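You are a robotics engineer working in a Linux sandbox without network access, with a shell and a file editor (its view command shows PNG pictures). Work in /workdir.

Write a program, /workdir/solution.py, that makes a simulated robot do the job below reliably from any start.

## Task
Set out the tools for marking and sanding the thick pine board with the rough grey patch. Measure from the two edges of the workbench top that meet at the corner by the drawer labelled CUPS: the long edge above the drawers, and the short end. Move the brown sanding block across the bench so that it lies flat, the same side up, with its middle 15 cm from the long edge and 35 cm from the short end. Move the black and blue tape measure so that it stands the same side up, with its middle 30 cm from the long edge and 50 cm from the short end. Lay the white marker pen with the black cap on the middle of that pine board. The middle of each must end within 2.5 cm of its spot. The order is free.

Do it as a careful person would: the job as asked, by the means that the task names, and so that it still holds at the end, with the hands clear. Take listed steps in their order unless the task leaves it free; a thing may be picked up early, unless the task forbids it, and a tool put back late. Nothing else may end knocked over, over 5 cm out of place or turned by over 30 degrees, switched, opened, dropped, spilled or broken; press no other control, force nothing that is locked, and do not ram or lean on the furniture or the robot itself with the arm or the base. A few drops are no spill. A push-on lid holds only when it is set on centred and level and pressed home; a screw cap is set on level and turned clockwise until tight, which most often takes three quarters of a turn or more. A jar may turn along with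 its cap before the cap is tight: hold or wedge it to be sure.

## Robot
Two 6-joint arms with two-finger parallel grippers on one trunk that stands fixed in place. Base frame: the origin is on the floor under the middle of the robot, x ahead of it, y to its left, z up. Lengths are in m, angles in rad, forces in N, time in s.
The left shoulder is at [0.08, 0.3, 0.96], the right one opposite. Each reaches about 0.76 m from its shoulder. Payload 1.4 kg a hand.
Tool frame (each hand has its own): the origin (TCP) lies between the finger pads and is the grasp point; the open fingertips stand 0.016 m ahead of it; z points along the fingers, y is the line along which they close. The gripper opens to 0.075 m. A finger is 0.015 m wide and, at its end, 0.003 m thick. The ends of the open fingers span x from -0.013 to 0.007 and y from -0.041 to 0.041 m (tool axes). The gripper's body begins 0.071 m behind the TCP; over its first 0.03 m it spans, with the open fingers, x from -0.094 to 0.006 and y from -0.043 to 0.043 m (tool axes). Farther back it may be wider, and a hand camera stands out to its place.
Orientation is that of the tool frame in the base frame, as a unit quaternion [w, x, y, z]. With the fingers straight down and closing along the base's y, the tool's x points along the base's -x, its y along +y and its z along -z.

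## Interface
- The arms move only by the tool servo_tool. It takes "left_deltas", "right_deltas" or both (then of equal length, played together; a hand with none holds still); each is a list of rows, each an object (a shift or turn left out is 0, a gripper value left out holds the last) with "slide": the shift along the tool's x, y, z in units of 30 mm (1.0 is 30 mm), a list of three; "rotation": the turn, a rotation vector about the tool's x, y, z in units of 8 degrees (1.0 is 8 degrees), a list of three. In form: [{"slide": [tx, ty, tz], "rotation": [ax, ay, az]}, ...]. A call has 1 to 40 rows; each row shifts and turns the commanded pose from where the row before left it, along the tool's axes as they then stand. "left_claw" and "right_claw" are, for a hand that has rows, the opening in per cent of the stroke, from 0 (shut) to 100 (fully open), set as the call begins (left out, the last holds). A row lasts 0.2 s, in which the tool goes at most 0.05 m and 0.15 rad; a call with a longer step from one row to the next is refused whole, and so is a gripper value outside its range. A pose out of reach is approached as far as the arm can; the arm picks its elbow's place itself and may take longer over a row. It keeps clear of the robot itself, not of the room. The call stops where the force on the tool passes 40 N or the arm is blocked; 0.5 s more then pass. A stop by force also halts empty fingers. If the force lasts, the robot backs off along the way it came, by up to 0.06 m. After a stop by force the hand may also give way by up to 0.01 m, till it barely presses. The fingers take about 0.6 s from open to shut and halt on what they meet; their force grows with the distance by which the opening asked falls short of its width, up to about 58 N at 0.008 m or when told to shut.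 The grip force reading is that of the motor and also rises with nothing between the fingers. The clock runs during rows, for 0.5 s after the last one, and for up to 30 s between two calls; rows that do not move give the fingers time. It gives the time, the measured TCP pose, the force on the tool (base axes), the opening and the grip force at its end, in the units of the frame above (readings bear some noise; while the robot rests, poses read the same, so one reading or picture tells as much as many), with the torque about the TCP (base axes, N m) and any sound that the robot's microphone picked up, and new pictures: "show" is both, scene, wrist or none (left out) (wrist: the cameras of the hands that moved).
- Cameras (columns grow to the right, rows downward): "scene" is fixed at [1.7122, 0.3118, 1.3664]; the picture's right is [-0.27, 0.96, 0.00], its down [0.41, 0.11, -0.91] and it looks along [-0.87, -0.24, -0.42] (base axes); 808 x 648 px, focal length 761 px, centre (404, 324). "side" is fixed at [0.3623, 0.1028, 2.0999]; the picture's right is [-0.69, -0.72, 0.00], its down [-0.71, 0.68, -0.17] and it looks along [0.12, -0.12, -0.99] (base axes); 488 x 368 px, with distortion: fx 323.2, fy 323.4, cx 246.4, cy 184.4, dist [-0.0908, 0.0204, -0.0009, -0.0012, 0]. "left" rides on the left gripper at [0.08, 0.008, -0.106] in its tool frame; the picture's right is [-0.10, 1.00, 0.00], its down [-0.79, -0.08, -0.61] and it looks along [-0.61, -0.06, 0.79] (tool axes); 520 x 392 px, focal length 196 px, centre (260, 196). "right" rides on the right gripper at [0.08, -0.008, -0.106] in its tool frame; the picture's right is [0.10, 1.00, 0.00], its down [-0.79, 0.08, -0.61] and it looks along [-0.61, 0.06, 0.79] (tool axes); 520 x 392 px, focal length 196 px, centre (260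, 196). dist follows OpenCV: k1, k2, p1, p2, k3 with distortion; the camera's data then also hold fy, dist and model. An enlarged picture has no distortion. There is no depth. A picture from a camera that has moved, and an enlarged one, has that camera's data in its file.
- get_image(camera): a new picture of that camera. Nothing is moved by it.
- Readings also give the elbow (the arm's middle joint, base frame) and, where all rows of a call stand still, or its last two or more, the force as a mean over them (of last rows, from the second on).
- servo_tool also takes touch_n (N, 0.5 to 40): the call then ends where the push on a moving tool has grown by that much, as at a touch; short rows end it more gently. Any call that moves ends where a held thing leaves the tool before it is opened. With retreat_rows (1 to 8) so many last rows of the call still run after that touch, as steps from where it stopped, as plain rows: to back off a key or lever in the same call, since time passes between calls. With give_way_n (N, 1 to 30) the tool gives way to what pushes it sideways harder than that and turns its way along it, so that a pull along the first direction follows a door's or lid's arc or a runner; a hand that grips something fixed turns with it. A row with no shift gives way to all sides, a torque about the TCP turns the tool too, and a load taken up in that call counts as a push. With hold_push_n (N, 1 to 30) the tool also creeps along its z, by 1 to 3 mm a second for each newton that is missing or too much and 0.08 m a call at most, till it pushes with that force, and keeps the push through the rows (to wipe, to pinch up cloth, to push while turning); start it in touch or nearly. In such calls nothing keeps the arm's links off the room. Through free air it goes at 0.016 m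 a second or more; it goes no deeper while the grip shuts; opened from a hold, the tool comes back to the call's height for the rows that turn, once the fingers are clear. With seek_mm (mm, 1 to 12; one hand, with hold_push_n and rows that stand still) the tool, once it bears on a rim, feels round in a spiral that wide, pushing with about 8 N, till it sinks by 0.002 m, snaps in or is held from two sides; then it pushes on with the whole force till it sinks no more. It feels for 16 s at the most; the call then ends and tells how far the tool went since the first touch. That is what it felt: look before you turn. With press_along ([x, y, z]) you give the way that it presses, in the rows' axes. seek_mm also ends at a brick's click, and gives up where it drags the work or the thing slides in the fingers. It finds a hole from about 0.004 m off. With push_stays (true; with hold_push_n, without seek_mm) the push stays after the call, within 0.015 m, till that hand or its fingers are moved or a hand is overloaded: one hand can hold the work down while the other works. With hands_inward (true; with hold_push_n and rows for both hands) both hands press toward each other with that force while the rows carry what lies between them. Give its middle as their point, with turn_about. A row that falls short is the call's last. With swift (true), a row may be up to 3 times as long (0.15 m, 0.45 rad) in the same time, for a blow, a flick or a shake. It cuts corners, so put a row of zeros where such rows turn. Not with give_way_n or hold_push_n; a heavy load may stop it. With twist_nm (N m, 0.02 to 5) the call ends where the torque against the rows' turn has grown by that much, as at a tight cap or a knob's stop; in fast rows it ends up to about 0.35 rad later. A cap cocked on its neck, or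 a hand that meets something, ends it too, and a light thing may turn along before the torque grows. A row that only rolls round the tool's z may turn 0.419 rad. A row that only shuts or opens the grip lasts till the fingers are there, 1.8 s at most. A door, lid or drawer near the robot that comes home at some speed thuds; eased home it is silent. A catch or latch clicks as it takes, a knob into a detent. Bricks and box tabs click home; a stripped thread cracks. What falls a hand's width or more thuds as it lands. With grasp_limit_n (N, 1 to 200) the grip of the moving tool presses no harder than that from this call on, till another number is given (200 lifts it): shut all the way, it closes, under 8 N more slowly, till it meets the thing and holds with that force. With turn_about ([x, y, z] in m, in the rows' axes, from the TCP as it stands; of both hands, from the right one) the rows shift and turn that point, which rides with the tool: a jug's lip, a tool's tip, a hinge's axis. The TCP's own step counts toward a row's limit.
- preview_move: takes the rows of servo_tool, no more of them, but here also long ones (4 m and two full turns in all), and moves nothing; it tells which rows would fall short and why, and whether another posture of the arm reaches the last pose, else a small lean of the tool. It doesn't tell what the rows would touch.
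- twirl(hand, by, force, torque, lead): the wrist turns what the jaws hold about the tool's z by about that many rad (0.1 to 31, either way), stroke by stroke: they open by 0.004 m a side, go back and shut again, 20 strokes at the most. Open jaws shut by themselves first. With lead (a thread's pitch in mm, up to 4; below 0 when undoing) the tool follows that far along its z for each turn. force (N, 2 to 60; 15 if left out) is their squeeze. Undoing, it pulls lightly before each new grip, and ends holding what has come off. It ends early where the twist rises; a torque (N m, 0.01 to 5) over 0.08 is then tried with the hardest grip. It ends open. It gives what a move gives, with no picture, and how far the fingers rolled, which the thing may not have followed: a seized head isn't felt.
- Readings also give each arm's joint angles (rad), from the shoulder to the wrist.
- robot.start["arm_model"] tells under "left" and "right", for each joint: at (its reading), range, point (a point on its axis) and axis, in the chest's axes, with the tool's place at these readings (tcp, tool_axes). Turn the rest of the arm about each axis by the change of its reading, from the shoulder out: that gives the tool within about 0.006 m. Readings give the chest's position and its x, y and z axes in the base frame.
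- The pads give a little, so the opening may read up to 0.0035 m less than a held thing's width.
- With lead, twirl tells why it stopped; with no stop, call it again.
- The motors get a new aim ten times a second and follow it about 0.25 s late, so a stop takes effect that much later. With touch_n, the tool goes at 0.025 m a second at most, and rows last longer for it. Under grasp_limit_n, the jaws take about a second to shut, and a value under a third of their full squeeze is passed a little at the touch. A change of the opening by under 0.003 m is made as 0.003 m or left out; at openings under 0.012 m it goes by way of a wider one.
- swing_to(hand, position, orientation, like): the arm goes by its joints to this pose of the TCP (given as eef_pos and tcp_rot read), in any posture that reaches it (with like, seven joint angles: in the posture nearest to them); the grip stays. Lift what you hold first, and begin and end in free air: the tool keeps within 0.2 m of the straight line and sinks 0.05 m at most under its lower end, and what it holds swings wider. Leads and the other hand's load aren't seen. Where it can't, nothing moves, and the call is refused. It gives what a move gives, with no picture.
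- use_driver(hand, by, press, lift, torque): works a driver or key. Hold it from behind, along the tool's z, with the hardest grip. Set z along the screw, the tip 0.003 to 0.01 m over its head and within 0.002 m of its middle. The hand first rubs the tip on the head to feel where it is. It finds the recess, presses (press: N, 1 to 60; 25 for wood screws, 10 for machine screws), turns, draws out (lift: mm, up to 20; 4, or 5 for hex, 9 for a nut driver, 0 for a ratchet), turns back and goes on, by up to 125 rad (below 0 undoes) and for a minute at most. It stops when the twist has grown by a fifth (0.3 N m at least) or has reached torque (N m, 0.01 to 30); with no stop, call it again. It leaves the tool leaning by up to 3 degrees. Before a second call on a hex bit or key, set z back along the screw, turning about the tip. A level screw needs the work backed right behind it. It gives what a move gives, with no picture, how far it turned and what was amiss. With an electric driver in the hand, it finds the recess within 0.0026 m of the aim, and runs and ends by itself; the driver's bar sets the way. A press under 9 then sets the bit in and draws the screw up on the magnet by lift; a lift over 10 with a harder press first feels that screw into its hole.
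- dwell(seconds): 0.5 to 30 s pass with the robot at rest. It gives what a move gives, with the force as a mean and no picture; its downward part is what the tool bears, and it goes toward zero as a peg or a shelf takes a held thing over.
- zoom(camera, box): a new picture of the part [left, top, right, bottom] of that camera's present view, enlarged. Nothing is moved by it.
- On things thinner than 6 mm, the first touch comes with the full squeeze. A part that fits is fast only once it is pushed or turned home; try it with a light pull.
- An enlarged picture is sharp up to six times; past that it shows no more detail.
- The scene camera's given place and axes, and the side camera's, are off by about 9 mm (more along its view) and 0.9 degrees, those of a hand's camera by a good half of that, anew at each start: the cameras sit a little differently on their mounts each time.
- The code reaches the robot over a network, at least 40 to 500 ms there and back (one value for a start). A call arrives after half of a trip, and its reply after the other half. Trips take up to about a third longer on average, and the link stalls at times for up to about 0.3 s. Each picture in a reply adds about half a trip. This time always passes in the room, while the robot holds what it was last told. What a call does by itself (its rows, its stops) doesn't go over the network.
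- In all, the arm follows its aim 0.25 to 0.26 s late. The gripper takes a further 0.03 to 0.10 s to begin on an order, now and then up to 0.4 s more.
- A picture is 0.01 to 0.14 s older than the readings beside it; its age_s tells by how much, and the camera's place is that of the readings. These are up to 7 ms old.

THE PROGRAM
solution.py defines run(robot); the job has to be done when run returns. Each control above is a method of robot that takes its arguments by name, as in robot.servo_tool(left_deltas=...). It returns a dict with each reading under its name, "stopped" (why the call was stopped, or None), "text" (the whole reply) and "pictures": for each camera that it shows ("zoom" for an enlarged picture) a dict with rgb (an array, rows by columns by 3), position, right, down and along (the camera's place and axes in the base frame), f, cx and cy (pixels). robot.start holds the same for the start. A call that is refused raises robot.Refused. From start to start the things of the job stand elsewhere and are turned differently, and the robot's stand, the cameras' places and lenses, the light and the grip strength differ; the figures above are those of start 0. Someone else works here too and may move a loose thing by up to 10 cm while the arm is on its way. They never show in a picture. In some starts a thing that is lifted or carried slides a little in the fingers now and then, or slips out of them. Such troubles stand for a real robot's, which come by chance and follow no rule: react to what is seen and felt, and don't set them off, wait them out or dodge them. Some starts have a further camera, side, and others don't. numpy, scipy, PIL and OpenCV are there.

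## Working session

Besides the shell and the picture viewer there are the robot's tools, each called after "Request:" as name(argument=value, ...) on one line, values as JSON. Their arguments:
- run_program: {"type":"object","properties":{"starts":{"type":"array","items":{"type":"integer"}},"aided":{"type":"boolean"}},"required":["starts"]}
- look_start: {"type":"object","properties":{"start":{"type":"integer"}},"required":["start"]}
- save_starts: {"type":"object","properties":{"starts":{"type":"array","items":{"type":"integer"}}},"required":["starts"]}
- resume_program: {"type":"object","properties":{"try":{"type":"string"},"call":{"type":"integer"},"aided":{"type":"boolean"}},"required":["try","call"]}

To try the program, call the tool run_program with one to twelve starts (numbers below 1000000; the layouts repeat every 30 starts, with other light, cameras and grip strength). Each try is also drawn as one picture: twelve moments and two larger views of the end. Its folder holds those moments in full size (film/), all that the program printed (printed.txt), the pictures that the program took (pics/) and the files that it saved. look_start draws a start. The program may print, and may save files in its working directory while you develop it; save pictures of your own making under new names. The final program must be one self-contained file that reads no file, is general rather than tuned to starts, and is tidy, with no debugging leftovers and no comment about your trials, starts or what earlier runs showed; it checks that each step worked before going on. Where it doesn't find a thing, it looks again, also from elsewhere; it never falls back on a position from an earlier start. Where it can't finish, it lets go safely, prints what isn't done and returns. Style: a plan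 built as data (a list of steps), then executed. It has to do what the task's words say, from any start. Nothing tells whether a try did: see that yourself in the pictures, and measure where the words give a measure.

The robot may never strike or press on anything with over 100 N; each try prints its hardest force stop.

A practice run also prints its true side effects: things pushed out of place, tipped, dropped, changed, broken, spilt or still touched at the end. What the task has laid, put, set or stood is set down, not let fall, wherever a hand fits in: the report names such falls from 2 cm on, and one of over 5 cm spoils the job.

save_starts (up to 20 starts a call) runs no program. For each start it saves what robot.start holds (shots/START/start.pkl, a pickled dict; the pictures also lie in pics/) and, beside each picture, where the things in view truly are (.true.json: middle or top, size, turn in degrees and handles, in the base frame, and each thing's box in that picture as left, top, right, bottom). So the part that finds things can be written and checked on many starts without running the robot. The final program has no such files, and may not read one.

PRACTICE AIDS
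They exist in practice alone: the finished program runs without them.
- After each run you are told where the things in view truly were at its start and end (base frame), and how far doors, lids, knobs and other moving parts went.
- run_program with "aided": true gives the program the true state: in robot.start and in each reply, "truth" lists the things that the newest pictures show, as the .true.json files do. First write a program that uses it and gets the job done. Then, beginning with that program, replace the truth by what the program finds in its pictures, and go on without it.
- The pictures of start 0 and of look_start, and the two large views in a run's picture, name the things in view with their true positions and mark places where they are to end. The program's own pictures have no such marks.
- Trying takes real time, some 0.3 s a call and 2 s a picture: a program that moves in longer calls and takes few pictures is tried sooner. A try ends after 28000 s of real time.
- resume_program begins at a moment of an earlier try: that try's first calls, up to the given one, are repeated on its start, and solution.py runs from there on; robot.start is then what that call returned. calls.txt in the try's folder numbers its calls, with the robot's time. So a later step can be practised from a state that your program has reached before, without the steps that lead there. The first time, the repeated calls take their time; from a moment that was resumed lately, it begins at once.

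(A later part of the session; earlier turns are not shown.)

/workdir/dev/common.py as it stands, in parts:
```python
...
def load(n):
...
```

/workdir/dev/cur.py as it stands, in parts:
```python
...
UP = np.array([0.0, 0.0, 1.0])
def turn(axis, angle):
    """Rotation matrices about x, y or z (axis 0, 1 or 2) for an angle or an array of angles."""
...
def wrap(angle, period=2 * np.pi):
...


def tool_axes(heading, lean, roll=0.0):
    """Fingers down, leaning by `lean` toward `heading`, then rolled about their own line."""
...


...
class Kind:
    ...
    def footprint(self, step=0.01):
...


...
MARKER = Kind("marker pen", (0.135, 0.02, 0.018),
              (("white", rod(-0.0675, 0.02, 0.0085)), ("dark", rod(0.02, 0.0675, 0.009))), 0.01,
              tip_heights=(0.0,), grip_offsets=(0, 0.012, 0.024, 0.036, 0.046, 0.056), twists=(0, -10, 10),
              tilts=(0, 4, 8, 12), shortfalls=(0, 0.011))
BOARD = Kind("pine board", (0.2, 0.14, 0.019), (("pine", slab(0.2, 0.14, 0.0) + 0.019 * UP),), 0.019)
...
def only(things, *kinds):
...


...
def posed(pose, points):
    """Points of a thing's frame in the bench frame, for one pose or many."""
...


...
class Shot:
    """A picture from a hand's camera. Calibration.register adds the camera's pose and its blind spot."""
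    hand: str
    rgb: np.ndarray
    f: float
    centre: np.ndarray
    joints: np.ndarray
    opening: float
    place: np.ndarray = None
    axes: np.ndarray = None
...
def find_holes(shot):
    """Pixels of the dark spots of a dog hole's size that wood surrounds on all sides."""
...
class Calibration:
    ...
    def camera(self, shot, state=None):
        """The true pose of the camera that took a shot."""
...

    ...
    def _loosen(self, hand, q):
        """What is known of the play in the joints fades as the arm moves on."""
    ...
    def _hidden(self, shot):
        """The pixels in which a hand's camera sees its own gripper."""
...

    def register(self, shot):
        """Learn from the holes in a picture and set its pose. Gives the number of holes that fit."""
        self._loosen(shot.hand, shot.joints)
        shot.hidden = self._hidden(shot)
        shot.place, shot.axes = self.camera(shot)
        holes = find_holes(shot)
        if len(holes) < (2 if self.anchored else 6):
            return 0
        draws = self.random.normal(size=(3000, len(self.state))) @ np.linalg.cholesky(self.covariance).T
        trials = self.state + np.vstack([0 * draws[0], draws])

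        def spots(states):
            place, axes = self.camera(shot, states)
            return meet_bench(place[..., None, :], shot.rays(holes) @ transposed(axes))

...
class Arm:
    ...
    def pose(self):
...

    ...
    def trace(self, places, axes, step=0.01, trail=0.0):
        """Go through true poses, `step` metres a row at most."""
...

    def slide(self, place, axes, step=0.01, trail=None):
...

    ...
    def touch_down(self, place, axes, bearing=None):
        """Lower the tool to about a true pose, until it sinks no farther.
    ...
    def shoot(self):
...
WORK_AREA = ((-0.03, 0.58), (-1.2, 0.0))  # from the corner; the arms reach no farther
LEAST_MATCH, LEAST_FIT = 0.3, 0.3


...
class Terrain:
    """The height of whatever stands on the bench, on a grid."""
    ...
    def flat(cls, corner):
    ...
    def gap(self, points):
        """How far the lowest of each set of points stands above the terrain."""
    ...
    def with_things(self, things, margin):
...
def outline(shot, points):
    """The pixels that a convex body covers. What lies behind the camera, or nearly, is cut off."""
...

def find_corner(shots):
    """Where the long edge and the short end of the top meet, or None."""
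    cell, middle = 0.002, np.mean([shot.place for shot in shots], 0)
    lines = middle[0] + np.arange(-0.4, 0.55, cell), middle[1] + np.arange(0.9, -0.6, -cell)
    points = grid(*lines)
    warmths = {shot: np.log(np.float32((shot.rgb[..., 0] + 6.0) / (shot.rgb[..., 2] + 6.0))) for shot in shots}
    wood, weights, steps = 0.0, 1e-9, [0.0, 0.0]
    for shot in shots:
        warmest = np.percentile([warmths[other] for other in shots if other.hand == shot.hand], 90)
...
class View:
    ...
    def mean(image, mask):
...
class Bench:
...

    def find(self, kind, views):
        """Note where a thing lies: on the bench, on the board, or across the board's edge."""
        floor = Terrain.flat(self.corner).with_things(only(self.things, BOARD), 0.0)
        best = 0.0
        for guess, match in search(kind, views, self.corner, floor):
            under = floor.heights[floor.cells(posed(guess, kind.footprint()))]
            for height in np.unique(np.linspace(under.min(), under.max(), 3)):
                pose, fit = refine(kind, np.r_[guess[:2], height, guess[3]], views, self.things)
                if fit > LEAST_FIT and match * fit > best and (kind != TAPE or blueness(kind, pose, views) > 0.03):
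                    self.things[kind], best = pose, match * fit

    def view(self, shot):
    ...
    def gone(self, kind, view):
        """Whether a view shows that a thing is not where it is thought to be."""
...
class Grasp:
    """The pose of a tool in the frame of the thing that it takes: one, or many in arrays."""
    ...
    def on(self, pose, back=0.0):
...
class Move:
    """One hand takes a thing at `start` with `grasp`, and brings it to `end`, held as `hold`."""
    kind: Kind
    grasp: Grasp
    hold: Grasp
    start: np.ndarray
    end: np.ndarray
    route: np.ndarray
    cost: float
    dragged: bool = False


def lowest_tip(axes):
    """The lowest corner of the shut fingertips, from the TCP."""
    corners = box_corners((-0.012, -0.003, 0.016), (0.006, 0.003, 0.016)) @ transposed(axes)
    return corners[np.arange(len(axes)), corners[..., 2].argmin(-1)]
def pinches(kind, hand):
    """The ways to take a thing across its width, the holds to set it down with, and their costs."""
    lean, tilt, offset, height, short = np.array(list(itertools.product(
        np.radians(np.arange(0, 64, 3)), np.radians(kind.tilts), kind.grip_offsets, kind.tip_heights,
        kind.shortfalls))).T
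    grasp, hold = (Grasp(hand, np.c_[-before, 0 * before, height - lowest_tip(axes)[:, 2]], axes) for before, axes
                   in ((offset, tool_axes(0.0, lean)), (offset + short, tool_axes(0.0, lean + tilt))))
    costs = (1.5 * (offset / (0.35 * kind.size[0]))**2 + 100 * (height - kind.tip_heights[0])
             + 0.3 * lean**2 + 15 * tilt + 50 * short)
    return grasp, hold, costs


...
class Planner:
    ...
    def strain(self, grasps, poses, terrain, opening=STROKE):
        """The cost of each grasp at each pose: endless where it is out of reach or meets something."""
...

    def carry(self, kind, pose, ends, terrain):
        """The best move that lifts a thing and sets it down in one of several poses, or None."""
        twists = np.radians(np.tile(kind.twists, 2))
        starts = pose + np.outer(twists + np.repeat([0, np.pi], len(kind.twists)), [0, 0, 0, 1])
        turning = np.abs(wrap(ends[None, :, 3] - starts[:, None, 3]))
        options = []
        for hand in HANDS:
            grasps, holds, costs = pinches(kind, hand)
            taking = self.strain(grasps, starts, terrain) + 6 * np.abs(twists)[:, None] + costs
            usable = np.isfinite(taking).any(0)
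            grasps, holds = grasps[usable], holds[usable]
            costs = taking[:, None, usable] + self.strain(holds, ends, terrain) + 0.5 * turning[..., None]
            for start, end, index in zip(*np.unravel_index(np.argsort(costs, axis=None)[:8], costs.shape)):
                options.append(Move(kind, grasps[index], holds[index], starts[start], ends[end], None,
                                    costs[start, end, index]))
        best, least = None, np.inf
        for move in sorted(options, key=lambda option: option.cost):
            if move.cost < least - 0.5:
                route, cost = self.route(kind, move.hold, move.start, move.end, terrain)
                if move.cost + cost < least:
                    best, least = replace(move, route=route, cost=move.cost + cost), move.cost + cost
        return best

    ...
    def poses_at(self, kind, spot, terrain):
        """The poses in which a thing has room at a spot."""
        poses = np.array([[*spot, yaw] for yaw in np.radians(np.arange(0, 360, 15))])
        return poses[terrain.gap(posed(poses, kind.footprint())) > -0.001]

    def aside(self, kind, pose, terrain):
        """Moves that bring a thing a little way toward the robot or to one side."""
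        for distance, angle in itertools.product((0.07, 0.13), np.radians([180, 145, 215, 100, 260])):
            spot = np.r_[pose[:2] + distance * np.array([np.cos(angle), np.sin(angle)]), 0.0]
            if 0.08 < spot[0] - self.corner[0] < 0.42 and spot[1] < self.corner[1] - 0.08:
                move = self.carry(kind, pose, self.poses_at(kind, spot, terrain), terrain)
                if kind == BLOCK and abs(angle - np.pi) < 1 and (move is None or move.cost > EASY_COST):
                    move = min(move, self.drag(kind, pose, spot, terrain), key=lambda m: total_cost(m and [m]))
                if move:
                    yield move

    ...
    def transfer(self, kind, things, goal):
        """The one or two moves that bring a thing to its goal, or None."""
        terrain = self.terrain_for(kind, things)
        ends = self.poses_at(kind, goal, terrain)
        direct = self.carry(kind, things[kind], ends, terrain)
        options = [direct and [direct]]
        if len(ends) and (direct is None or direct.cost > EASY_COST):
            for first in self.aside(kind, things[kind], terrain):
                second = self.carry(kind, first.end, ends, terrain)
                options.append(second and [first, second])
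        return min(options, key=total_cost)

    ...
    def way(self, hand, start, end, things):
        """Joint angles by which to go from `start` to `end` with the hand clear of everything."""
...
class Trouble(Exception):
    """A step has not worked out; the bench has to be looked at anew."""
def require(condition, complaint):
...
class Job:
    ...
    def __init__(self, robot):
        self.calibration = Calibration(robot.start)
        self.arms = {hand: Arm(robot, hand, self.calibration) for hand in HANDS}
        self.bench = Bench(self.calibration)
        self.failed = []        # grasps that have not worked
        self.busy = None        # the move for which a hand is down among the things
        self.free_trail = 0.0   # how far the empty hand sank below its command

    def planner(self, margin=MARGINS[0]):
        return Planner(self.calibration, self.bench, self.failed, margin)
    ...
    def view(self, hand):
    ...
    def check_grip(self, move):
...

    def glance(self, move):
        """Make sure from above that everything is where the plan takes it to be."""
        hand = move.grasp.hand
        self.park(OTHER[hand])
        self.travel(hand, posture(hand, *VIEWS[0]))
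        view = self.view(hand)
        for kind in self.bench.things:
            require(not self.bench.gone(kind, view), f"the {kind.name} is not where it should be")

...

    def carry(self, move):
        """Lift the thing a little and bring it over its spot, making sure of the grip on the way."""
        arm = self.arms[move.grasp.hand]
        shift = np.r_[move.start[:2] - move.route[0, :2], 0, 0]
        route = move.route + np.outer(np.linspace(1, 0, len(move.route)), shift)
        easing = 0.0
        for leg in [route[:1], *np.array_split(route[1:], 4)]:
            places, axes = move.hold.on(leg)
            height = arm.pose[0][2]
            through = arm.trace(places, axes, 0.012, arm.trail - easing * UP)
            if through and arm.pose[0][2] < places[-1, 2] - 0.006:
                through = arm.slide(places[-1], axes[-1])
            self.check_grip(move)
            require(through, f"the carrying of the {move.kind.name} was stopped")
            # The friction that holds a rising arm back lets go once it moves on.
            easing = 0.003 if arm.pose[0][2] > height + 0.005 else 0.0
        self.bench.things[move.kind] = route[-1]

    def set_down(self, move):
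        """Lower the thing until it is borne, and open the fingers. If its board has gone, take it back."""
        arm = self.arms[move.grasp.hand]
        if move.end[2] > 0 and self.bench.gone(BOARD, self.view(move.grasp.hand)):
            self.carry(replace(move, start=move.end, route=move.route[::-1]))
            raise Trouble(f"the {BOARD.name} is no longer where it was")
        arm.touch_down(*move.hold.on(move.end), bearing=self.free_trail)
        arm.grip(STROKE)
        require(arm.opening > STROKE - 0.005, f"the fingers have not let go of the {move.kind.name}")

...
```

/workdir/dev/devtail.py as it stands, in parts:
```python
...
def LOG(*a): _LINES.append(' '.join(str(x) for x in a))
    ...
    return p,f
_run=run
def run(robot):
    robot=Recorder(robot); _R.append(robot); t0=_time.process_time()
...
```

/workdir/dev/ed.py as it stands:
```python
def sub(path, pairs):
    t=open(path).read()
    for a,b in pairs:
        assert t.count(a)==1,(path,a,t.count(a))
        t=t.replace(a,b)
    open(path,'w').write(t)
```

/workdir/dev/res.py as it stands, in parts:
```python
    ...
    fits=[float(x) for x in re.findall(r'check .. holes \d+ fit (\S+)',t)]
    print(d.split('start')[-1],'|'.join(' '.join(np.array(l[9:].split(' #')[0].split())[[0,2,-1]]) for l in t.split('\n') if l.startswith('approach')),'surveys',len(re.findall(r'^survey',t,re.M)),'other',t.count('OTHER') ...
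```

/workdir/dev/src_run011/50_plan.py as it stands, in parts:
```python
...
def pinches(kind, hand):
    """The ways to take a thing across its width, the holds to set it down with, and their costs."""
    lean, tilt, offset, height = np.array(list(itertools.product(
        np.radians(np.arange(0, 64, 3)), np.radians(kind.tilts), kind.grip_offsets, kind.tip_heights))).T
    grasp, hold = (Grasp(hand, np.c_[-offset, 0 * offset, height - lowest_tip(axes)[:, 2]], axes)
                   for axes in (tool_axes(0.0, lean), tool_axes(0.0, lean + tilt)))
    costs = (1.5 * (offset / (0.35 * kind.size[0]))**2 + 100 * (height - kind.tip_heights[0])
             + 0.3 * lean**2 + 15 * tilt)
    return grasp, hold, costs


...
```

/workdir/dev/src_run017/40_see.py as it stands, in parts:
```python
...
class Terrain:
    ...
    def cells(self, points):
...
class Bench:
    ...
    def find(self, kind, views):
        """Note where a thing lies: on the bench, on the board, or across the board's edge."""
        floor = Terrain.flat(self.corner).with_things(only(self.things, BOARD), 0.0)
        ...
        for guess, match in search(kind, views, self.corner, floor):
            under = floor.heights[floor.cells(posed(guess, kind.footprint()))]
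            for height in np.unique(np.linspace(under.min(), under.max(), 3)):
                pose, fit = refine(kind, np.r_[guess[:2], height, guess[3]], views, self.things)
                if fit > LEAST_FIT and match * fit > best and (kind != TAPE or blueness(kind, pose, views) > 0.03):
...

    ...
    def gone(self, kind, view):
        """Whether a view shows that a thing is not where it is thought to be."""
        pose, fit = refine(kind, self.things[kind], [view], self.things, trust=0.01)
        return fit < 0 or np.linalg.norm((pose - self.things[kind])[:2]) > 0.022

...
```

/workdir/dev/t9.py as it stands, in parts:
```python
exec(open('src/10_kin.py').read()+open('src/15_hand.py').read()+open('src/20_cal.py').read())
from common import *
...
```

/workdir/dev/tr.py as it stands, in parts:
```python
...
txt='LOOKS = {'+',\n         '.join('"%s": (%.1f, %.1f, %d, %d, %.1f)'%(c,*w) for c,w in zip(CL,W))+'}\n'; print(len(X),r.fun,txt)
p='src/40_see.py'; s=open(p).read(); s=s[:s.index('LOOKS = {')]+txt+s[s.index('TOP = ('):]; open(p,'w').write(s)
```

```bash
cd /workdir/dev; python - <<'E'
from ed import sub
sub('src/20_cal.py',[
('Calibration.register adds the camera\'s pose and its blind spot.','Calibration.locate adds the camera\'s pose and its blind spot.'),
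('''    def register(self, shot):
        """Learn from the holes in a picture and set its pose. Gives the number of holes that fit."""
        self._loosen(shot.hand, shot.joints)
        shot.hidden = self._hidden(shot)
        shot.place, shot.axes = self.camera(shot)
        holes = find_holes(shot)
''','''    def locate(self, shot):
        """Set a picture's pose by what is known so far."""
        shot.hidden = self._hidden(shot)
        shot.place, shot.axes = self.camera(shot)
        return shot

    def register(self, shot):
        """Learn from the holes in a picture and set its pose. Gives the number of holes that fit."""
        self._loosen(shot.hand, shot.joints)
        holes = find_holes(self.locate(shot))
''')])
sub('src/40_see.py',[
('LEAST_MATCH, LEAST_FIT = 0.3, 0.3\n','LEAST_MATCH, LEAST_FIT, LEAST_SAMENESS = 0.3, 0.3, 0.6\n'),
('''def find_corner(shots):''','''def has_shifted(body, before, after):
    """Whether a held body, given as it lay in the first of two pictures, has moved in the fingers."""
    mask, edges = outline(before, body) > 0, []
    for shot in (before, after):
        light = np.log(cv2.GaussianBlur(shot.rgb.astype(np.float32), (0, 0), 0.8) + 10)
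        edges.append(np.ravel([cv2.Sobel(light, -1, *order)[mask] for order in ((1, 0), (0, 1))]))
    return np.corrcoef(edges)[0, 1] < LEAST_SAMENESS


def find_corner(shots):'''),
('''    def find(self, kind, views):
        """Note where a thing lies: on the bench, on the board, or across the board's edge."""
        floor = Terrain.flat(self.corner).with_things(only(self.things, BOARD), 0.0)
        best = 0.0
''','''    def floor(self):
        """What the things may lie on: the bench and the board."""
        return Terrain.flat(self.corner).with_things(only(self.things, BOARD), 0.0)

    def find(self, kind, views):
        """Note where a thing lies: on the bench, on the board, or across the board's edge."""
        floor, best = self.floor(), 0.0
''')])
sub('src/50_plan.py',[
('''    lean, tilt, offset, height, short = np.array(list(itertools.product(
        np.radians(np.arange(0, 64, 3)), np.radians(kind.tilts), kind.grip_offsets, kind.tip_heights,
        kind.shortfalls))).T
    grasp, hold = (Grasp(hand, np.c_[-before, 0 * before, height - lowest_tip(axes)[:, 2]], axes) for before, axes
                   in ((offset, tool_axes(0.0, lean)), (offset + short, tool_axes(0.0, lean + tilt))))
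    costs = (1.5 * (offset / (0.35 * kind.size[0]))**2 + 100 * (height - kind.tip_heights[0])
             + 0.3 * lean**2 + 15 * tilt + 50 * short)
''','''    lean, tilt, offset, height = np.array(list(itertools.product(
        np.radians(np.arange(0, 64, 3)), np.radians(kind.tilts), kind.grip_offsets, kind.tip_heights))).T
    grasp, hold = (Grasp(hand, np.c_[-offset, 0 * offset, height - lowest_tip(axes)[:, 2]], axes)
                   for axes in (tool_axes(0.0, lean), tool_axes(0.0, lean + tilt)))
    costs = (1.5 * (offset / (0.35 * kind.size[0]))**2 + 100 * (height - kind.tip_heights[0])
             + 0.3 * lean**2 + 15 * tilt)
'''),
('''    def carry(self, kind, pose, ends, terrain):
        """The best move that lifts a thing and sets it down in one of several poses, or None."""
''','''    def carry(self, kind, pose, spot, terrain):
        """The best move that lifts a thing and sets it down at a spot, or None."""
'''),
('''        turning = np.abs(wrap(ends[None, :, 3] - starts[:, None, 3]))
''','''        ends = self.poses_at(kind, spot, terrain)
        pairing = 0.5 * np.abs(wrap(ends[:, 3] - starts[:, 3:])) + 50 * np.linalg.norm(ends[:, :3] - spot, axis=1)
'''),
('''self.strain(holds, ends, terrain) + 0.5 * turning[..., None]''','''self.strain(holds, ends, terrain) + pairing[..., None]'''),
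('''        """The poses in which a thing has room at a spot."""
        poses = np.array([[*spot, yaw] for yaw in np.radians(np.arange(0, 360, 15))])
''','''        """The poses in which a thing has room at a spot, or just short of it."""
        poses = np.array([[*(spot - turn(2, yaw) @ [short, 0, 0]), yaw]
                          for yaw in np.radians(np.arange(0, 360, 15)) for short in kind.shortfalls])
'''),
('self.carry(kind, pose, self.poses_at(kind, spot, terrain), terrain)','self.carry(kind, pose, spot, terrain)'),
('''        ends = self.poses_at(kind, goal, terrain)
        direct = self.carry(kind, things[kind], ends, terrain)
        options = [direct and [direct]]
        if len(ends) and (direct''','''        direct = self.carry(kind, things[kind], goal, terrain)
        options = [direct and [direct]]
        if len(self.poses_at(kind, goal, terrain)) and (direct'''),
('self.carry(kind, first.end, ends, terrain)','self.carry(kind, first.end, goal, terrain)'),
('''    dragged: bool = False
''','''    dragged: bool = False

    @property
    def onto_board(self):
        return self.end[2] > 0
''')])
s=open('src/60_job.py').read()
a=s.index('    def carry(self, move):'); b=s.index('        arm.touch_down(*move.hold.on(move.end), bearing')
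s=s[:a]+'''    def carry(self, move):
        """Lift the thing a little and bring it over its spot, making sure of the grip on the way.

        A thing that has sagged in the fingers would shove the board along. So the camera checks
        the hold on both sides of the board's edge, and a thing that has shifted is taken back.
        """
        arm = self.arms[move.grasp.hand]
        shift = np.r_[move.start[:2] - move.route[0, :2], 0, 0]
        route = move.route + np.outer(np.linspace(1, 0, len(move.route)), shift)
        looks = self.stops_at_edge(move.kind, route) if move.onto_board else []
        gripped = looks and self.calibration.locate(arm.shoot())
        stops = sorted({*range(1, len(route), 6), *looks, len(route)})
        self.easing = 0.0
        for begin, stop in zip([0] + stops, stops):
            self.convey(move, route[begin:stop])
            if stop in looks and has_shifted(posed(move.start, move.kind.shape), gripped, arm.shoot()):
                self.convey(move, route[:stop][::-1])
                raise Trouble(f"the {move.kind.name} has shifted in the fingers")
        self.bench.things[move.kind] = route[-1]

    def set_down(self, move):
        """Lower the thing until it is borne, and open the fingers. If its board has gone, take it back."""
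        arm = self.arms[move.grasp.hand]
        if move.onto_board and self.bench.gone(BOARD, self.view(move.grasp.hand)):
            self.convey(move, move.route[::-1])
            raise Trouble(f"the {BOARD.name} is no longer where it was")
'''+s[b:]
s=s.replace('''    def glance(self, move):''','''    def convey(self, move, poses):
        """Bring the held thing through some poses, and feel that it is still in the fingers."""
        arm = self.arms[move.grasp.hand]
        places, axes = move.hold.on(poses)
        height = arm.pose[0][2]
        through = arm.trace(places, axes, 0.012, arm.trail - self.easing * UP)
        if through and arm.pose[0][2] < places[-1, 2] - 0.006:
            through = arm.slide(places[-1], axes[-1])
        self.check_grip(move)
        require(through, f"the carrying of the {move.kind.name} was stopped")
        self.easing = 0.003 if arm.pose[0][2] > height + 0.005 else 0.0

    def stops_at_edge(self, kind, route):
        """How many poses of a route bring a thing to just before the board's edge, and just past it."""
        edge = np.argmax(self.bench.floor().gap(posed(route * [1, 1, 0, 1], kind.footprint())) < 0)
        spacing = np.linalg.norm(np.diff(route[:, :2], axis=0), axis=1).mean()
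        poses = np.ceil(0.01 / max(spacing, 0.001))
        return [int(stop) for stop in np.clip([edge - poses, edge + poses + 1], 1, len(route))]

    def glance(self, move):''')
s=s.replace('''        self.free_trail = 0.0   # how far the empty hand sank below its command
''','''        self.free_trail = 0.0   # how far the empty hand sank below its command
        self.easing = 0.0       # how far an arm that has risen will spring up once it moves on
''')
open('src/60_job.py','w').write(s)
t=open('devtail.py').read()
t=t.replace("_run=run\n",'''_hs=has_shifted
def has_shifted(body,before,after):
    global LEAST_SAMENESS
    keep=LEAST_SAMENESS; v=0
    for v in np.arange(1,-1,-0.04):
        LEAST_SAMENESS=v
        if not _hs(body,before,after): break
    LEAST_SAMENESS=keep; LOG('   same %.2f'%v)
    return _hs(body,before,after)
_run=run
''')
open('devtail.py','w').write(t)
E
cat src/*.py > cur.py; awk 'length>116' src/*.py; cat > dr3.py <<'E'
from dr1 import *
import cur
for g in sorted(groups,key=lambda g:g[0]['offset']):
    ref=g[0]; print(ref['offset'],[ (e['tag'],int(has_shifted(posed(ref['start'],MARKER.shape),ref['shot'],e['shot']))) for e in g[1:] if e['shot'].opening>0.008])
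E
python dr3.py; sed -i "s/'fit',sorted(fits)\[:2\],/'same',re.findall(r'same (\\\\S+)',t),/" res.py; cat src/*.py devtail.py > ../solution.py
```

```text
0.0 [('level', 0), ('level', 0), ('level', 0), ('level', 0), (np.int64(9), 1), (np.int64(14), 1)]
0.0 [('level', 0), ('level', 0), ('level', 0), ('level', 0), (np.int64(5), 1), (np.int64(14), 1)]
0.012 [('level', 0), ('level', 0), ('level', 0), ('level', 0), (np.int64(5), 1), (np.int64(9), 1)]
0.024 [('level', 0), ('level', 0), ('level', 0), ('level', 0), (np.int64(14), 1), (np.int64(9), 1)]
0.024 [('level', 0), ('level', 0), ('level', 0), ('level', 0), (np.int64(5), 1), (np.int64(14), 1)]
0.036 [('level', 0), ('level', 0), ('level', 0), ('level', 0), (np.int64(14), 1), (np.int64(9), 1)]
0.036 [('level', 0), ('level', 0), ('level', 0), ('level', 0), (np.int64(9), 1), (np.int64(5), 1)]
0.046 [('level', 0)]
0.046 [('level', 0), ('level', 0), ('level', 0), ('level', 0)]
0.046 [('level', 0), ('level', 0), ('level', 0), ('level', 0), (np.int64(14), 1), (np.int64(5), 1)]
0.056 [('level', 0), ('level', 0), ('level', 0), ('level', 0), (np.int64(5), 0), (np.int64(9), 1)]
0.056 [('level', 0), ('level', 0), ('level', 0), ('level', 0), (np.int64(14), 1), (np.int64(5), 1)]
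0.056 [('level', 0), ('level', 0), ('level', 0), ('level', 1)]
```

Request:
run_program(starts=[335,268,388,370,365,376])

```text
start 335: the program ran to its end; ended at 337 s after 166 calls; force stops 0; side effects: none; picture: runs/024_start335/film.png
truly, at the start (base frame, m): marker pen middle [0.414, -0.123, 0.909], turned 0.0 degrees; pine board middle [0.687, -0.147, 0.909], turned 63.0 degrees; tape measure middle [0.531, 0.146, 0.933], turned -90.0 degrees; workbench top [0.95, -0.42, 0.9], turned -90.0 degrees; sanding block middle [0.797, 0.33, 0.915], turned 0.0 degrees; workbench end top [0.85, 0.4, 0.9], turned -90.0 degrees; kitchen scale tare button middle [0.444, 0.435, 0.919], slid to -0.0 (shut 0.0, open 0.002); cups drawer middle [0.564, 0.284, 0.746], slid to 0.0 (shut 0.0, open 0.33); kitchen scale middle [0.53, 0.49, 0.909], turned -90.0 degrees; tape drawer middle [0.564, -0.111, 0.746], slid to 0.0 (shut 0.0, open 0.33); tools drawer middle [0.564, -0.506, 0.746], slid to 0.0 (shut 0.0, open 0.33)
truly, at the end (base frame, m): marker pen middle [0.689, -0.146, 0.929], turned 0.0 degrees; pine board middle [0.687, -0.147, 0.909], turned 63.0 degrees; tape measure middle [0.67, 0.104, 0.933], turned -31.0 degrees; workbench top [0.95, -0.42, 0.9], turned -90.0 degrees; sanding block middle [0.516, 0.258, 0.915], turned 0.0 degrees; workbench end top [0.85, 0.4, 0.9], turned -90.0 degrees; kitchen scale tare button middle [0.444, 0.435, 0.919], slid to -0.0 (shut 0.0, open 0.002); kitchen scale middle [0.53, 0.49, 0.909], turned -90.0 degrees; tools drawer middle [0.564, -0.506, 0.746], slid to 0.0 (shut 0.0, open 0.33)
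truly, parts that move: kitchen scale tare button slides from 0 (shut) to 2 (open) mm: -0 at the start, -0 to -0 on the way, -0 at the end; cups drawer slides from 0 (shut) to 330 (open) mm: 0 at the start, 0 to 0 on the way, 0 at the end; tape drawer slides from 0 (shut) to 330 (open) mm: 0 at the start, 0 to 0 on the way, 0 at the end; tools drawer slides from 0 (shut) to 330 (open) mm: 0 at the start, 0 to 0 on the way, 0 at the end; dial turns from 0 (shut) to 355 (open) degrees: 0 at the start, 0 to 0 on the way, 0 at the end
Looking again: the marker pen is no longer where it was.

start 268: the program ran to its end; ended at 1105 s after 512 calls; force stops 0; side effects: none; picture: runs/024_start268/film.png
truly, at the start (base frame, m): marker pen middle [0.473, -0.173, 0.909], turned 0.0 degrees; pine board middle [0.736, -0.022, 0.909], turned 107.0 degrees; tape measure middle [0.558, 0.152, 0.933], turned -90.0 degrees; workbench top [1.0, -0.37, 0.9], turned -90.0 degrees; sanding block middle [0.833, 0.297, 0.915], turned 0.0 degrees; workbench end top [0.9, 0.45, 0.9], turned -90.0 degrees; kitchen scale tare button middle [0.494, 0.485, 0.919], slid to -0.0 (shut 0.0, open 0.002); cups drawer middle [0.614, 0.334, 0.746], slid to 0.0 (shut 0.0, open 0.33); kitchen scale middle [0.58, 0.54, 0.909], turned -90.0 degrees; tools drawer middle [0.614, -0.456, 0.746], slid to 0.0 (shut 0.0, open 0.33); tape drawer middle [0.614, -0.061, 0.746], slid to 0.0 (shut 0.0, open 0.33)
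truly, at the end (base frame, m): marker pen middle [0.727, -0.026, 0.928], turned 15.0 degrees; pine board middle [0.736, -0.022, 0.909], turned 107.0 degrees; tape measure middle [0.714, 0.151, 0.933], turned -15.0 degrees; workbench top [1.0, -0.37, 0.9], turned -90.0 degrees; sanding block middle [0.57, 0.304, 0.915], turned 0.0 degrees; workbench end top [0.9, 0.45, 0.9], turned -90.0 degrees; kitchen scale tare button middle [0.494, 0.485, 0.919], slid to -0.0 (shut 0.0, open 0.002); kitchen scale middle [0.58, 0.54, 0.909], turned -90.0 degrees
truly, parts that move: kitchen scale tare button slides from 0 (shut) to 2 (open) mm: -0 at the start, -0 to -0 on the way, -0 at the end; cups drawer slides from 0 (shut) to 330 (open) mm: 0 at the start, 0 to 0 on the way, 0 at the end; tools drawer slides from 0 (shut) to 330 (open) mm: 0 at the start, 0 to 0 on the way, 0 at the end; tape drawer slides from 0 (shut) to 330 (open) mm: 0 at the start, 0 to 0 on the way, 0 at the end; dial turns from 0 (shut) to 355 (open) degrees: 0 at the start, 0 to 0 on the way, 0 at the end
Looking again: the pine board is no longer where it was.
Looking again: the marker pen is no longer where it was.
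Looking again: the pine board is no longer where it was.
Looking again: the pine board is no longer where it was.
Looking again: the pine board is no longer where it was.
Looking again: the pine board is no longer where it was.
Looking again: the marker pen is not in the fingers.
Looking again: the marker pen has shifted in the fingers.

start 388: the program ran to its end; ended at 538 s after 249 calls; force stops 0; side effects: none; picture: runs/024_start388/film.png
truly, at the start (base frame, m): marker pen middle [0.473, -0.173, 0.909], turned 0.0 degrees; pine board middle [0.736, -0.022, 0.909], turned 107.0 degrees; tape measure middle [0.558, 0.152, 0.933], turned -90.0 degrees; workbench top [1.0, -0.37, 0.9], turned -90.0 degrees; sanding block middle [0.833, 0.297, 0.915], turned 0.0 degrees; workbench end top [0.9, 0.45, 0.9], turned -90.0 degrees; kitchen scale tare button middle [0.494, 0.485, 0.919], slid to -0.0 (shut 0.0, open 0.002); cups drawer middle [0.614, 0.334, 0.746], slid to 0.0 (shut 0.0, open 0.33); kitchen scale middle [0.58, 0.54, 0.909], turned -90.0 degrees; tools drawer middle [0.614, -0.456, 0.746], slid to 0.0 (shut 0.0, open 0.33); tape drawer middle [0.614, -0.061, 0.746], slid to 0.0 (shut 0.0, open 0.33)
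truly, at the end (base frame, m): marker pen middle [0.724, -0.028, 0.928], turned 15.0 degrees; pine board middle [0.736, -0.022, 0.909], turned 107.0 degrees; tape measure middle [0.715, 0.155, 0.933], turned -30.0 degrees; workbench top [1.0, -0.37, 0.9], turned -90.0 degrees; sanding block middle [0.569, 0.307, 0.915], turned 1.0 degrees; workbench end top [0.9, 0.45, 0.9], turned -90.0 degrees; kitchen scale tare button middle [0.494, 0.485, 0.919], slid to -0.0 (shut 0.0, open 0.002); kitchen scale middle [0.58, 0.54, 0.909], turned -90.0 degrees
truly, parts that move: kitchen scale tare button slides from 0 (shut) to 2 (open) mm: -0 at the start, -0 to -0 on the way, -0 at the end; cups drawer slides from 0 (shut) to 330 (open) mm: 0 at the start, 0 to 0 on the way, 0 at the end; tools drawer slides from 0 (shut) to 330 (open) mm: 0 at the start, 0 to 0 on the way, 0 at the end; tape drawer slides from 0 (shut) to 330 (open) mm: 0 at the start, 0 to 0 on the way, 0 at the end; dial turns from 0 (shut) to 355 (open) degrees: 0 at the start, 0 to 0 on the way, 0 at the end
Looking again: the pine board is no longer where it was.
Looking again: the pine board is no longer where it was.

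start 370: the program ran to its end; ended at 290 s after 149 calls; force stops 0; side effects: none; picture: runs/024_start370/film.png
truly, at the start (base frame, m): marker pen middle [0.537, -0.202, 0.909], turned 0.0 degrees; pine board middle [0.712, -0.105, 0.909], turned -76.0 degrees; tape measure middle [0.553, 0.025, 0.933], turned -90.0 degrees; workbench top [0.95, -0.47, 0.9], turned -90.0 degrees; sanding block middle [0.618, 0.192, 0.915], turned 0.0 degrees; workbench end top [0.85, 0.35, 0.9], turned -90.0 degrees; kitchen scale tare button middle [0.444, 0.385, 0.919], slid to -0.0 (shut 0.0, open 0.002); kitchen scale middle [0.53, 0.44, 0.909], turned -90.0 degrees; cups drawer middle [0.564, 0.234, 0.746], slid to 0.0 (shut 0.0, open 0.33); tape drawer middle [0.564, -0.161, 0.746], slid to 0.0 (shut 0.0, open 0.33); tools drawer middle [0.564, -0.556, 0.746], slid to 0.0 (shut 0.0, open 0.33)
truly, at the end (base frame, m): marker pen middle [0.703, -0.107, 0.928], turned 15.0 degrees; pine board middle [0.712, -0.105, 0.909], turned -76.0 degrees; tape measure middle [0.668, 0.052, 0.933], turned -31.0 degrees; workbench top [0.95, -0.47, 0.9], turned -90.0 degrees; sanding block middle [0.514, 0.207, 0.915], turned 0.0 degrees; workbench end top [0.85, 0.35, 0.9], turned -90.0 degrees; kitchen scale tare button middle [0.444, 0.385, 0.919], slid to -0.0 (shut 0.0, open 0.002); kitchen scale middle [0.53, 0.44, 0.909], turned -90.0 degrees
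truly, parts that move: kitchen scale tare button slides from 0 (shut) to 2 (open) mm: -0 at the start, -0 to -0 on the way, -0 at the end; cups drawer slides from 0 (shut) to 330 (open) mm: 0 at the start, 0 to 0 on the way, 0 at the end; tape drawer slides from 0 (shut) to 330 (open) mm: 0 at the start, 0 to 0 on the way, 0 at the end; tools drawer slides from 0 (shut) to 330 (open) mm: 0 at the start, 0 to 0 on the way, 0 at the end; dial turns from 0 (shut) to 355 (open) degrees: 0 at the start, 0 to 0 on the way, 0 at the end
Looking again: the marker pen is no longer where it was.

start 365: the program ran to its end; ended at 398 s after 190 calls; force stops 0; side effects: none; picture: runs/024_start365/film.png
truly, at the start (base frame, m): marker pen middle [0.414, -0.123, 0.909], turned 0.0 degrees; pine board middle [0.687, -0.147, 0.909], turned 63.0 degrees; tape measure middle [0.531, 0.146, 0.933], turned -90.0 degrees; workbench top [0.95, -0.42, 0.9], turned -90.0 degrees; sanding block middle [0.797, 0.33, 0.915], turned 0.0 degrees; workbench end top [0.85, 0.4, 0.9], turned -90.0 degrees; kitchen scale tare button middle [0.444, 0.435, 0.919], slid to -0.0 (shut 0.0, open 0.002); cups drawer middle [0.564, 0.284, 0.746], slid to 0.0 (shut 0.0, open 0.33); kitchen scale middle [0.53, 0.49, 0.909], turned -90.0 degrees; tape drawer middle [0.564, -0.111, 0.746], slid to 0.0 (shut 0.0, open 0.33); tools drawer middle [0.564, -0.506, 0.746], slid to 0.0 (shut 0.0, open 0.33)
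truly, at the end (base frame, m): marker pen middle [0.689, -0.148, 0.928], turned 15.0 degrees; pine board middle [0.687, -0.147, 0.909], turned 63.0 degrees; tape measure middle [0.662, 0.105, 0.933], turned -45.0 degrees; workbench top [0.95, -0.42, 0.9], turned -90.0 degrees; sanding block middle [0.518, 0.255, 0.915], turned 0.0 degrees; workbench end top [0.85, 0.4, 0.9], turned -90.0 degrees; kitchen scale tare button middle [0.444, 0.435, 0.919], slid to -0.0 (shut 0.0, open 0.002); kitchen scale middle [0.53, 0.49, 0.909], turned -90.0 degrees; tools drawer middle [0.564, -0.506, 0.746], slid to 0.0 (shut 0.0, open 0.33)
truly, parts that move: kitchen scale tare button slides from 0 (shut) to 2 (open) mm: -0 at the start, -0 to -0 on the way, -0 at the end; cups drawer slides from 0 (shut) to 330 (open) mm: 0 at the start, 0 to 0 on the way, 0 at the end; tape drawer slides from 0 (shut) to 330 (open) mm: 0 at the start, 0 to 0 on the way, 0 at the end; tools drawer slides from 0 (shut) to 330 (open) mm: 0 at the start, 0 to 0 on the way, 0 at the end; dial turns from 0 (shut) to 355 (open) degrees: 0 at the start, 0 to 0 on the way, 0 at the end
Looking again: the marker pen has shifted in the fingers.

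start 376: the program ran to its end; ended at 465 s after 203 calls; force stops 0; side effects: none; picture: runs/024_start376/film.png
truly, at the start (base frame, m): marker pen middle [0.378, -0.144, 0.909], turned 0.0 degrees; pine board middle [0.715, -0.248, 0.909], turned 107.0 degrees; tape measure middle [0.455, -0.058, 0.933], turned -90.0 degrees; workbench top [0.9, -0.57, 0.9], turned -90.0 degrees; sanding block middle [0.73, 0.104, 0.915], turned 0.0 degrees; workbench end top [0.8, 0.25, 0.9], turned -90.0 degrees; kitchen scale tare button middle [0.394, 0.285, 0.919], slid to -0.0 (shut 0.0, open 0.002); kitchen scale middle [0.48, 0.34, 0.909], turned -90.0 degrees; cups drawer middle [0.514, 0.134, 0.746], slid to 0.0 (shut 0.0, open 0.33); dial middle [0.68, 0.39, 0.948], turned to 0.0 degrees (shut 0.0, open 355.0); kitchen timer middle [0.68, 0.39, 0.917], turned -75.0 degrees; tools drawer middle [0.514, -0.656, 0.746], slid to 0.0 (shut 0.0, open 0.33); tape drawer middle [0.514, -0.261, 0.746], slid to 0.0 (shut 0.0, open 0.33)
truly, at the end (base frame, m): marker pen middle [0.723, -0.244, 0.927], turned 0.0 degrees; pine board middle [0.721, -0.243, 0.909], turned 107.0 degrees; tape measure middle [0.619, -0.039, 0.933], turned -121.0 degrees; workbench top [0.9, -0.57, 0.9], turned -90.0 degrees; sanding block middle [0.471, 0.105, 0.915], turned 1.0 degrees; workbench end top [0.8, 0.25, 0.9], turned -90.0 degrees; kitchen scale tare button middle [0.394, 0.285, 0.919], slid to -0.0 (shut 0.0, open 0.002); kitchen scale middle [0.48, 0.34, 0.909], turned -90.0 degrees; dial middle [0.68, 0.39, 0.948], turned to 0.0 degrees (shut 0.0, open 355.0); kitchen timer middle [0.68, 0.39, 0.917], turned -75.0 degrees
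truly, parts that move: kitchen scale tare button slides from 0 (shut) to 2 (open) mm: -0 at the start, -0 to -0 on the way, -0 at the end; cups drawer slides from 0 (shut) to 330 (open) mm: 0 at the start, 0 to 0 on the way, 0 at the end; dial turns from 0 (shut) to 355 (open) degrees: 0 at the start, 0 to 0 on the way, 0 at the end; tools drawer slides from 0 (shut) to 330 (open) mm: 0 at the start, 0 to 0 on the way, 0 at the end; tape drawer slides from 0 (shut) to 330 (open) mm: 0 at the start, 0 to 0 on the way, 0 at the end
```

```bash
cd /workdir/dev; python res.py 024 | cut -c1-330; for s in 268 388; do grep -E -A1 "^set_down|^approach ma" ../runs/024_start$s/log.txt | grep -E "check pi|approach ma" | cut -c1-90; done; grep -E "^approach|found" ../runs/024_start376/log.txt | cut -c1-150
python - <<'E'
import pickle,cv2,numpy as np
ims=[]
for s in (268,388,365):
    L=pickle.load(open(f'/workdir/runs/024_start{s}/log.pkl','rb'))
    tag='carry' if s==365 else 'set_down'
    ims+=[list(r['pictures'].values())[0]['rgb'][60:260,110:410] for n,k,r,t in L if n=='get_image' and t==(tag,'marker pen')][:(6 if s==268 else 3)]
ims+=[ims[0]*0]*(12-len(ims))
cv2.imwrite('b.png',np.vstack([np.hstack(ims[i:i+4]) for i in (0,4,8)])[...,::-1])
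E
```

```text
268 ta L54 h16L|sa~ L68 h0L|sa L48 h16L|ma L48 h35R|ma L51 h35R|ma L48 h35R|ma L51 h35R|ma L48 h35R|ma L51 h35R|ma L42 h35R|ma L48 h35R|ma L51 h35R surveys 10 other 0 !! 1 same ['0.72', '0.80', '0.88', '0.84', '0.72', '0.72', '0.84', '0.84', '0.84', '0.84', '0.52', '0.80', '0.80'] the pine board is no longer where it was. the ma
335 ta L51 h16L|sa~ L60 h0L|sa L45 h16L|ma L48 h35R|ma L48 h35R surveys 3 other 0 !! 0 same ['0.88', '0.88'] the marker pen is no longer where it was.
365 ta L54 h16L|sa~ L60 h0L|sa L45 h16L|ma L48 h35R|ma L48 h35R surveys 3 other 0 !! 0 same ['0.36', '0.84', '0.88'] the marker pen has shifted in the fingers.
370 ta L54 h16L|sa L36 h16L|ma L48 h35R|ma L48 h35R surveys 3 other 0 !! 0 same ['0.92', '0.92'] the marker pen is no longer where it was.
376 ta L54 h16R|sa~ L52 h0L|sa L42 h16L|ma L48 h35R|ma L54 h35R surveys 4 other 1 !! 0 same ['0.80', '0.84', '0.76', '0.72'] 
388 ta L57 h16L|sa~ L68 h0L|sa L48 h16L|ma L48 h35R|ma L48 h35R|ma L48 h35R surveys 4 other 0 !! 0 same ['0.80', '0.80', '0.84', '0.84', '0.88', '0.84'] the pine board is no longer where it was. the pine board is no longer where it was.
approach ma c5.3 L48 o46 z15 y-2>15 h35R #100
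   check pi holes 0 fit 0.56 [ -2.  -27.   -0.6]
approach ma c6.0 L51 o56 z15 y-4>15 h35R #149
approach ma c5.3 L48 o56 z15 y-5>15 h35R #177
   check pi holes 0 fit 0.15 [  6. -54.   0.]
approach ma c6.1 L51 o46 z15 y-5>15 h35R #227
   check pi holes 0 fit -0.84 [ 14.5 -21.   -0.6]
approach ma c6.4 L48 o56 z15 y-16>15 h35R #281
   check pi holes 0 fit 0.49 [  2. -50.   0.]
approach ma c5.7 L51 o46 z15 y-17>15 h35R #333
   check pi holes 0 fit 0.56 [  2. -28.   0.]
approach ma c6.4 L42 o56 z16 y-17>15 h35R #383
approach ma c5.3 L48 o56 z15 y-17>15 h35R #419
approach ma c6.0 L51 o46 z15 y-17>15 h35R #464
   check pi holes 0 fit 0.59 [ -0.  -16.   -0.6]
approach ma c5.4 L48 o56 z15 y-3>15 h35R #97
   check pi holes 0 fit 0.14 [  5. -56.   0.]
approach ma c5.3 L48 o46 z15 y-4>15 h35R #151
   check pi holes 0 fit 0.50 [ -4.  -26.   -0.6]
approach ma c6.1 L48 o56 z15 y5>15 h35R #200
   check pi holes 0 fit 0.66 [ -1.  -20.   -0.6]
   found True pi[ 405. -702.    0.  107.] ta[ 146. -514.    0.   90.] sa[ 421. -352.    0.    0.] ma[  68. -598.    0.    0.]
approach ta c0.5 L54 o0 z36 y90>60 h16R #20
approach sa~ c5.3 L52 o27 z42 y0>0 h0L #44
approach sa c0.2 L42 o0 z22 y0>0 h16L #64
approach ma c1.2 L48 o36 z15 y0>0 h35R #89
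   found True pi[ 413. -698.    0.  107.] ta[ 312. -494.    0.   60.] sa[ 162. -351.    0.    2.] ma[ 409. -710.    9.   -4.]
   found True pi[ 413. -699.    0.  107.] ta[ 311. -495.    0.   58.] sa[ 162. -351.    0.    2.] ma[ 400. -708.   19.   -5.]
approach ma c0.6 L54 o12 z14 y-5>0 h35R #155
   found True pi[ 412. -697.    0.  106.] ta[ 310. -494.    0.   60.] sa[ 162. -351.    0.    2.] ma[ 417. -699.    9.   -1.]
```

View /workdir/dev/b.png

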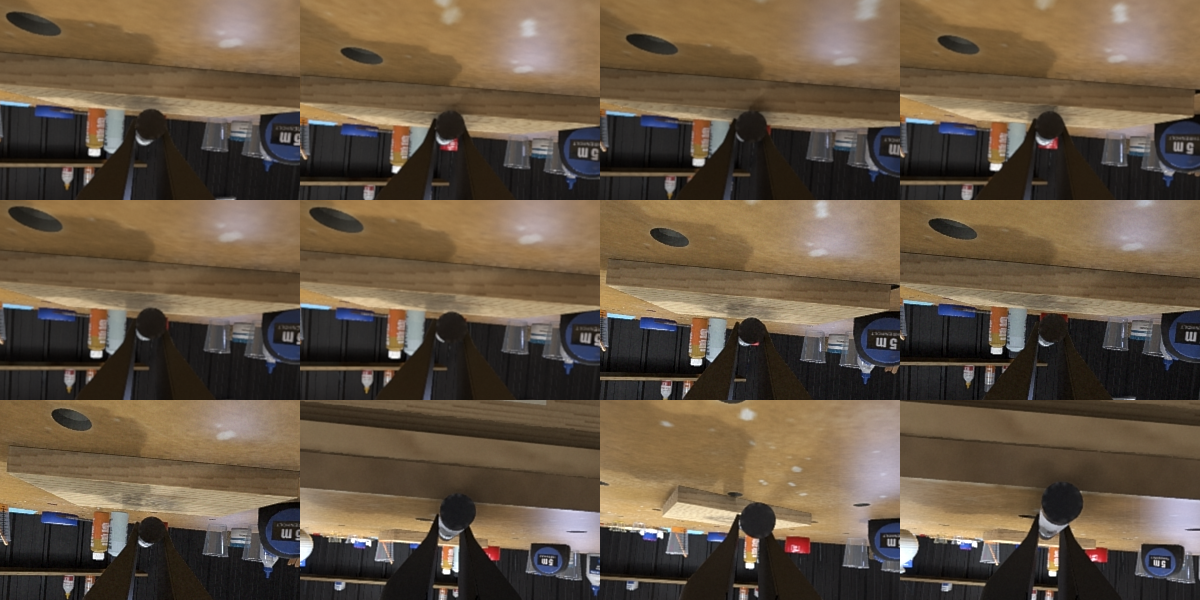

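```bash
cd /workdir/dev; python - <<'E'
import pickle,glob,re,numpy as np
rows=[]
for d in sorted(glob.glob('/workdir/runs/01[3458]_start*')+glob.glob('/workdir/runs/024_start*')):
    t=open(d+'/log.txt').read(); c=re.findall(r'set_down  #\d+\n   check pi holes (\d+) fit (\S+) \[(.*)\]',t)
    L=pickle.load(open(d+'/log.pkl','rb'))
    z=[list(r['pictures'].values())[0]['position'][2] for n,k,r,tag in L if n=='get_image' and tag==('set_down','marker pen') and k['camera'] in('left','right')]
    if len(z)==len(c): rows+=[(round((a-0.919)*1000),d[-3:],b[1],round(np.hypot(*map(float,b[2].split()[:2])))) for a,b in zip(z,c)]
print(' '.join('%d:%s/%d(%s)'%(a,f,e,s) for a,s,f,e in sorted(rows)))
E
```

```text
25:0.56/27(268) 29:0.15/54(268) 29:0.56/28(268) 29:0.59/16(268) 29:0.61/2(376) 29:0.50/26(388) 31:-0.84/26(268) 34:0.49/50(268) 42:0.31/12(310) 42:0.57/6(328) 43:0.50/4(376) 44:0.53/5(305) 44:0.67/3(335) 45:0.48/6(335) 45:0.62/2(365) 45:0.27/6(370) 46:0.00/0(246) 46:0.70/2(306) 46:0.66/20(388) 47:0.00/0(214) 48:0.66/1(304) 50:0.39/3(309) 50:0.14/56(388) 58:0.47/1(302) 65:0.00/0(247) 70:0.76/2(301) 72:0.81/3(300) 73:0.72/1(240) 81:0.71/2(303) 85:0.75/1(243) 90:0.68/2(230)
```

```bash
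cd /workdir/dev; python - <<'E'
from ed import sub
sub('src/40_see.py',[
('''        """Whether a view shows that a thing is not where it is thought to be."""
''','''        """Whether a view shows that a thing is not where it is thought to be. A grazing view cannot tell."""
        if view.shot.place[2] < kind.size[2] + 0.04:
            return False
'''),
('''            under = floor.heights[floor.cells(posed(guess, kind.footprint()))]
            for height in np.unique(np.linspace(under.min(), under.max(), 3)):
''','''            under_middle, under_all = (floor.heights[floor.cells(posed(guess, share * kind.footprint()))]
                                       for share in (0.3, 1.0))
            for height in np.unique(np.linspace(under_middle.min(), under_all.max(), 3)):
''')])
E
cat src/*.py devtail.py > ../solution.py; awk 'length>116' src/*.py
```

```text
(no output)
```

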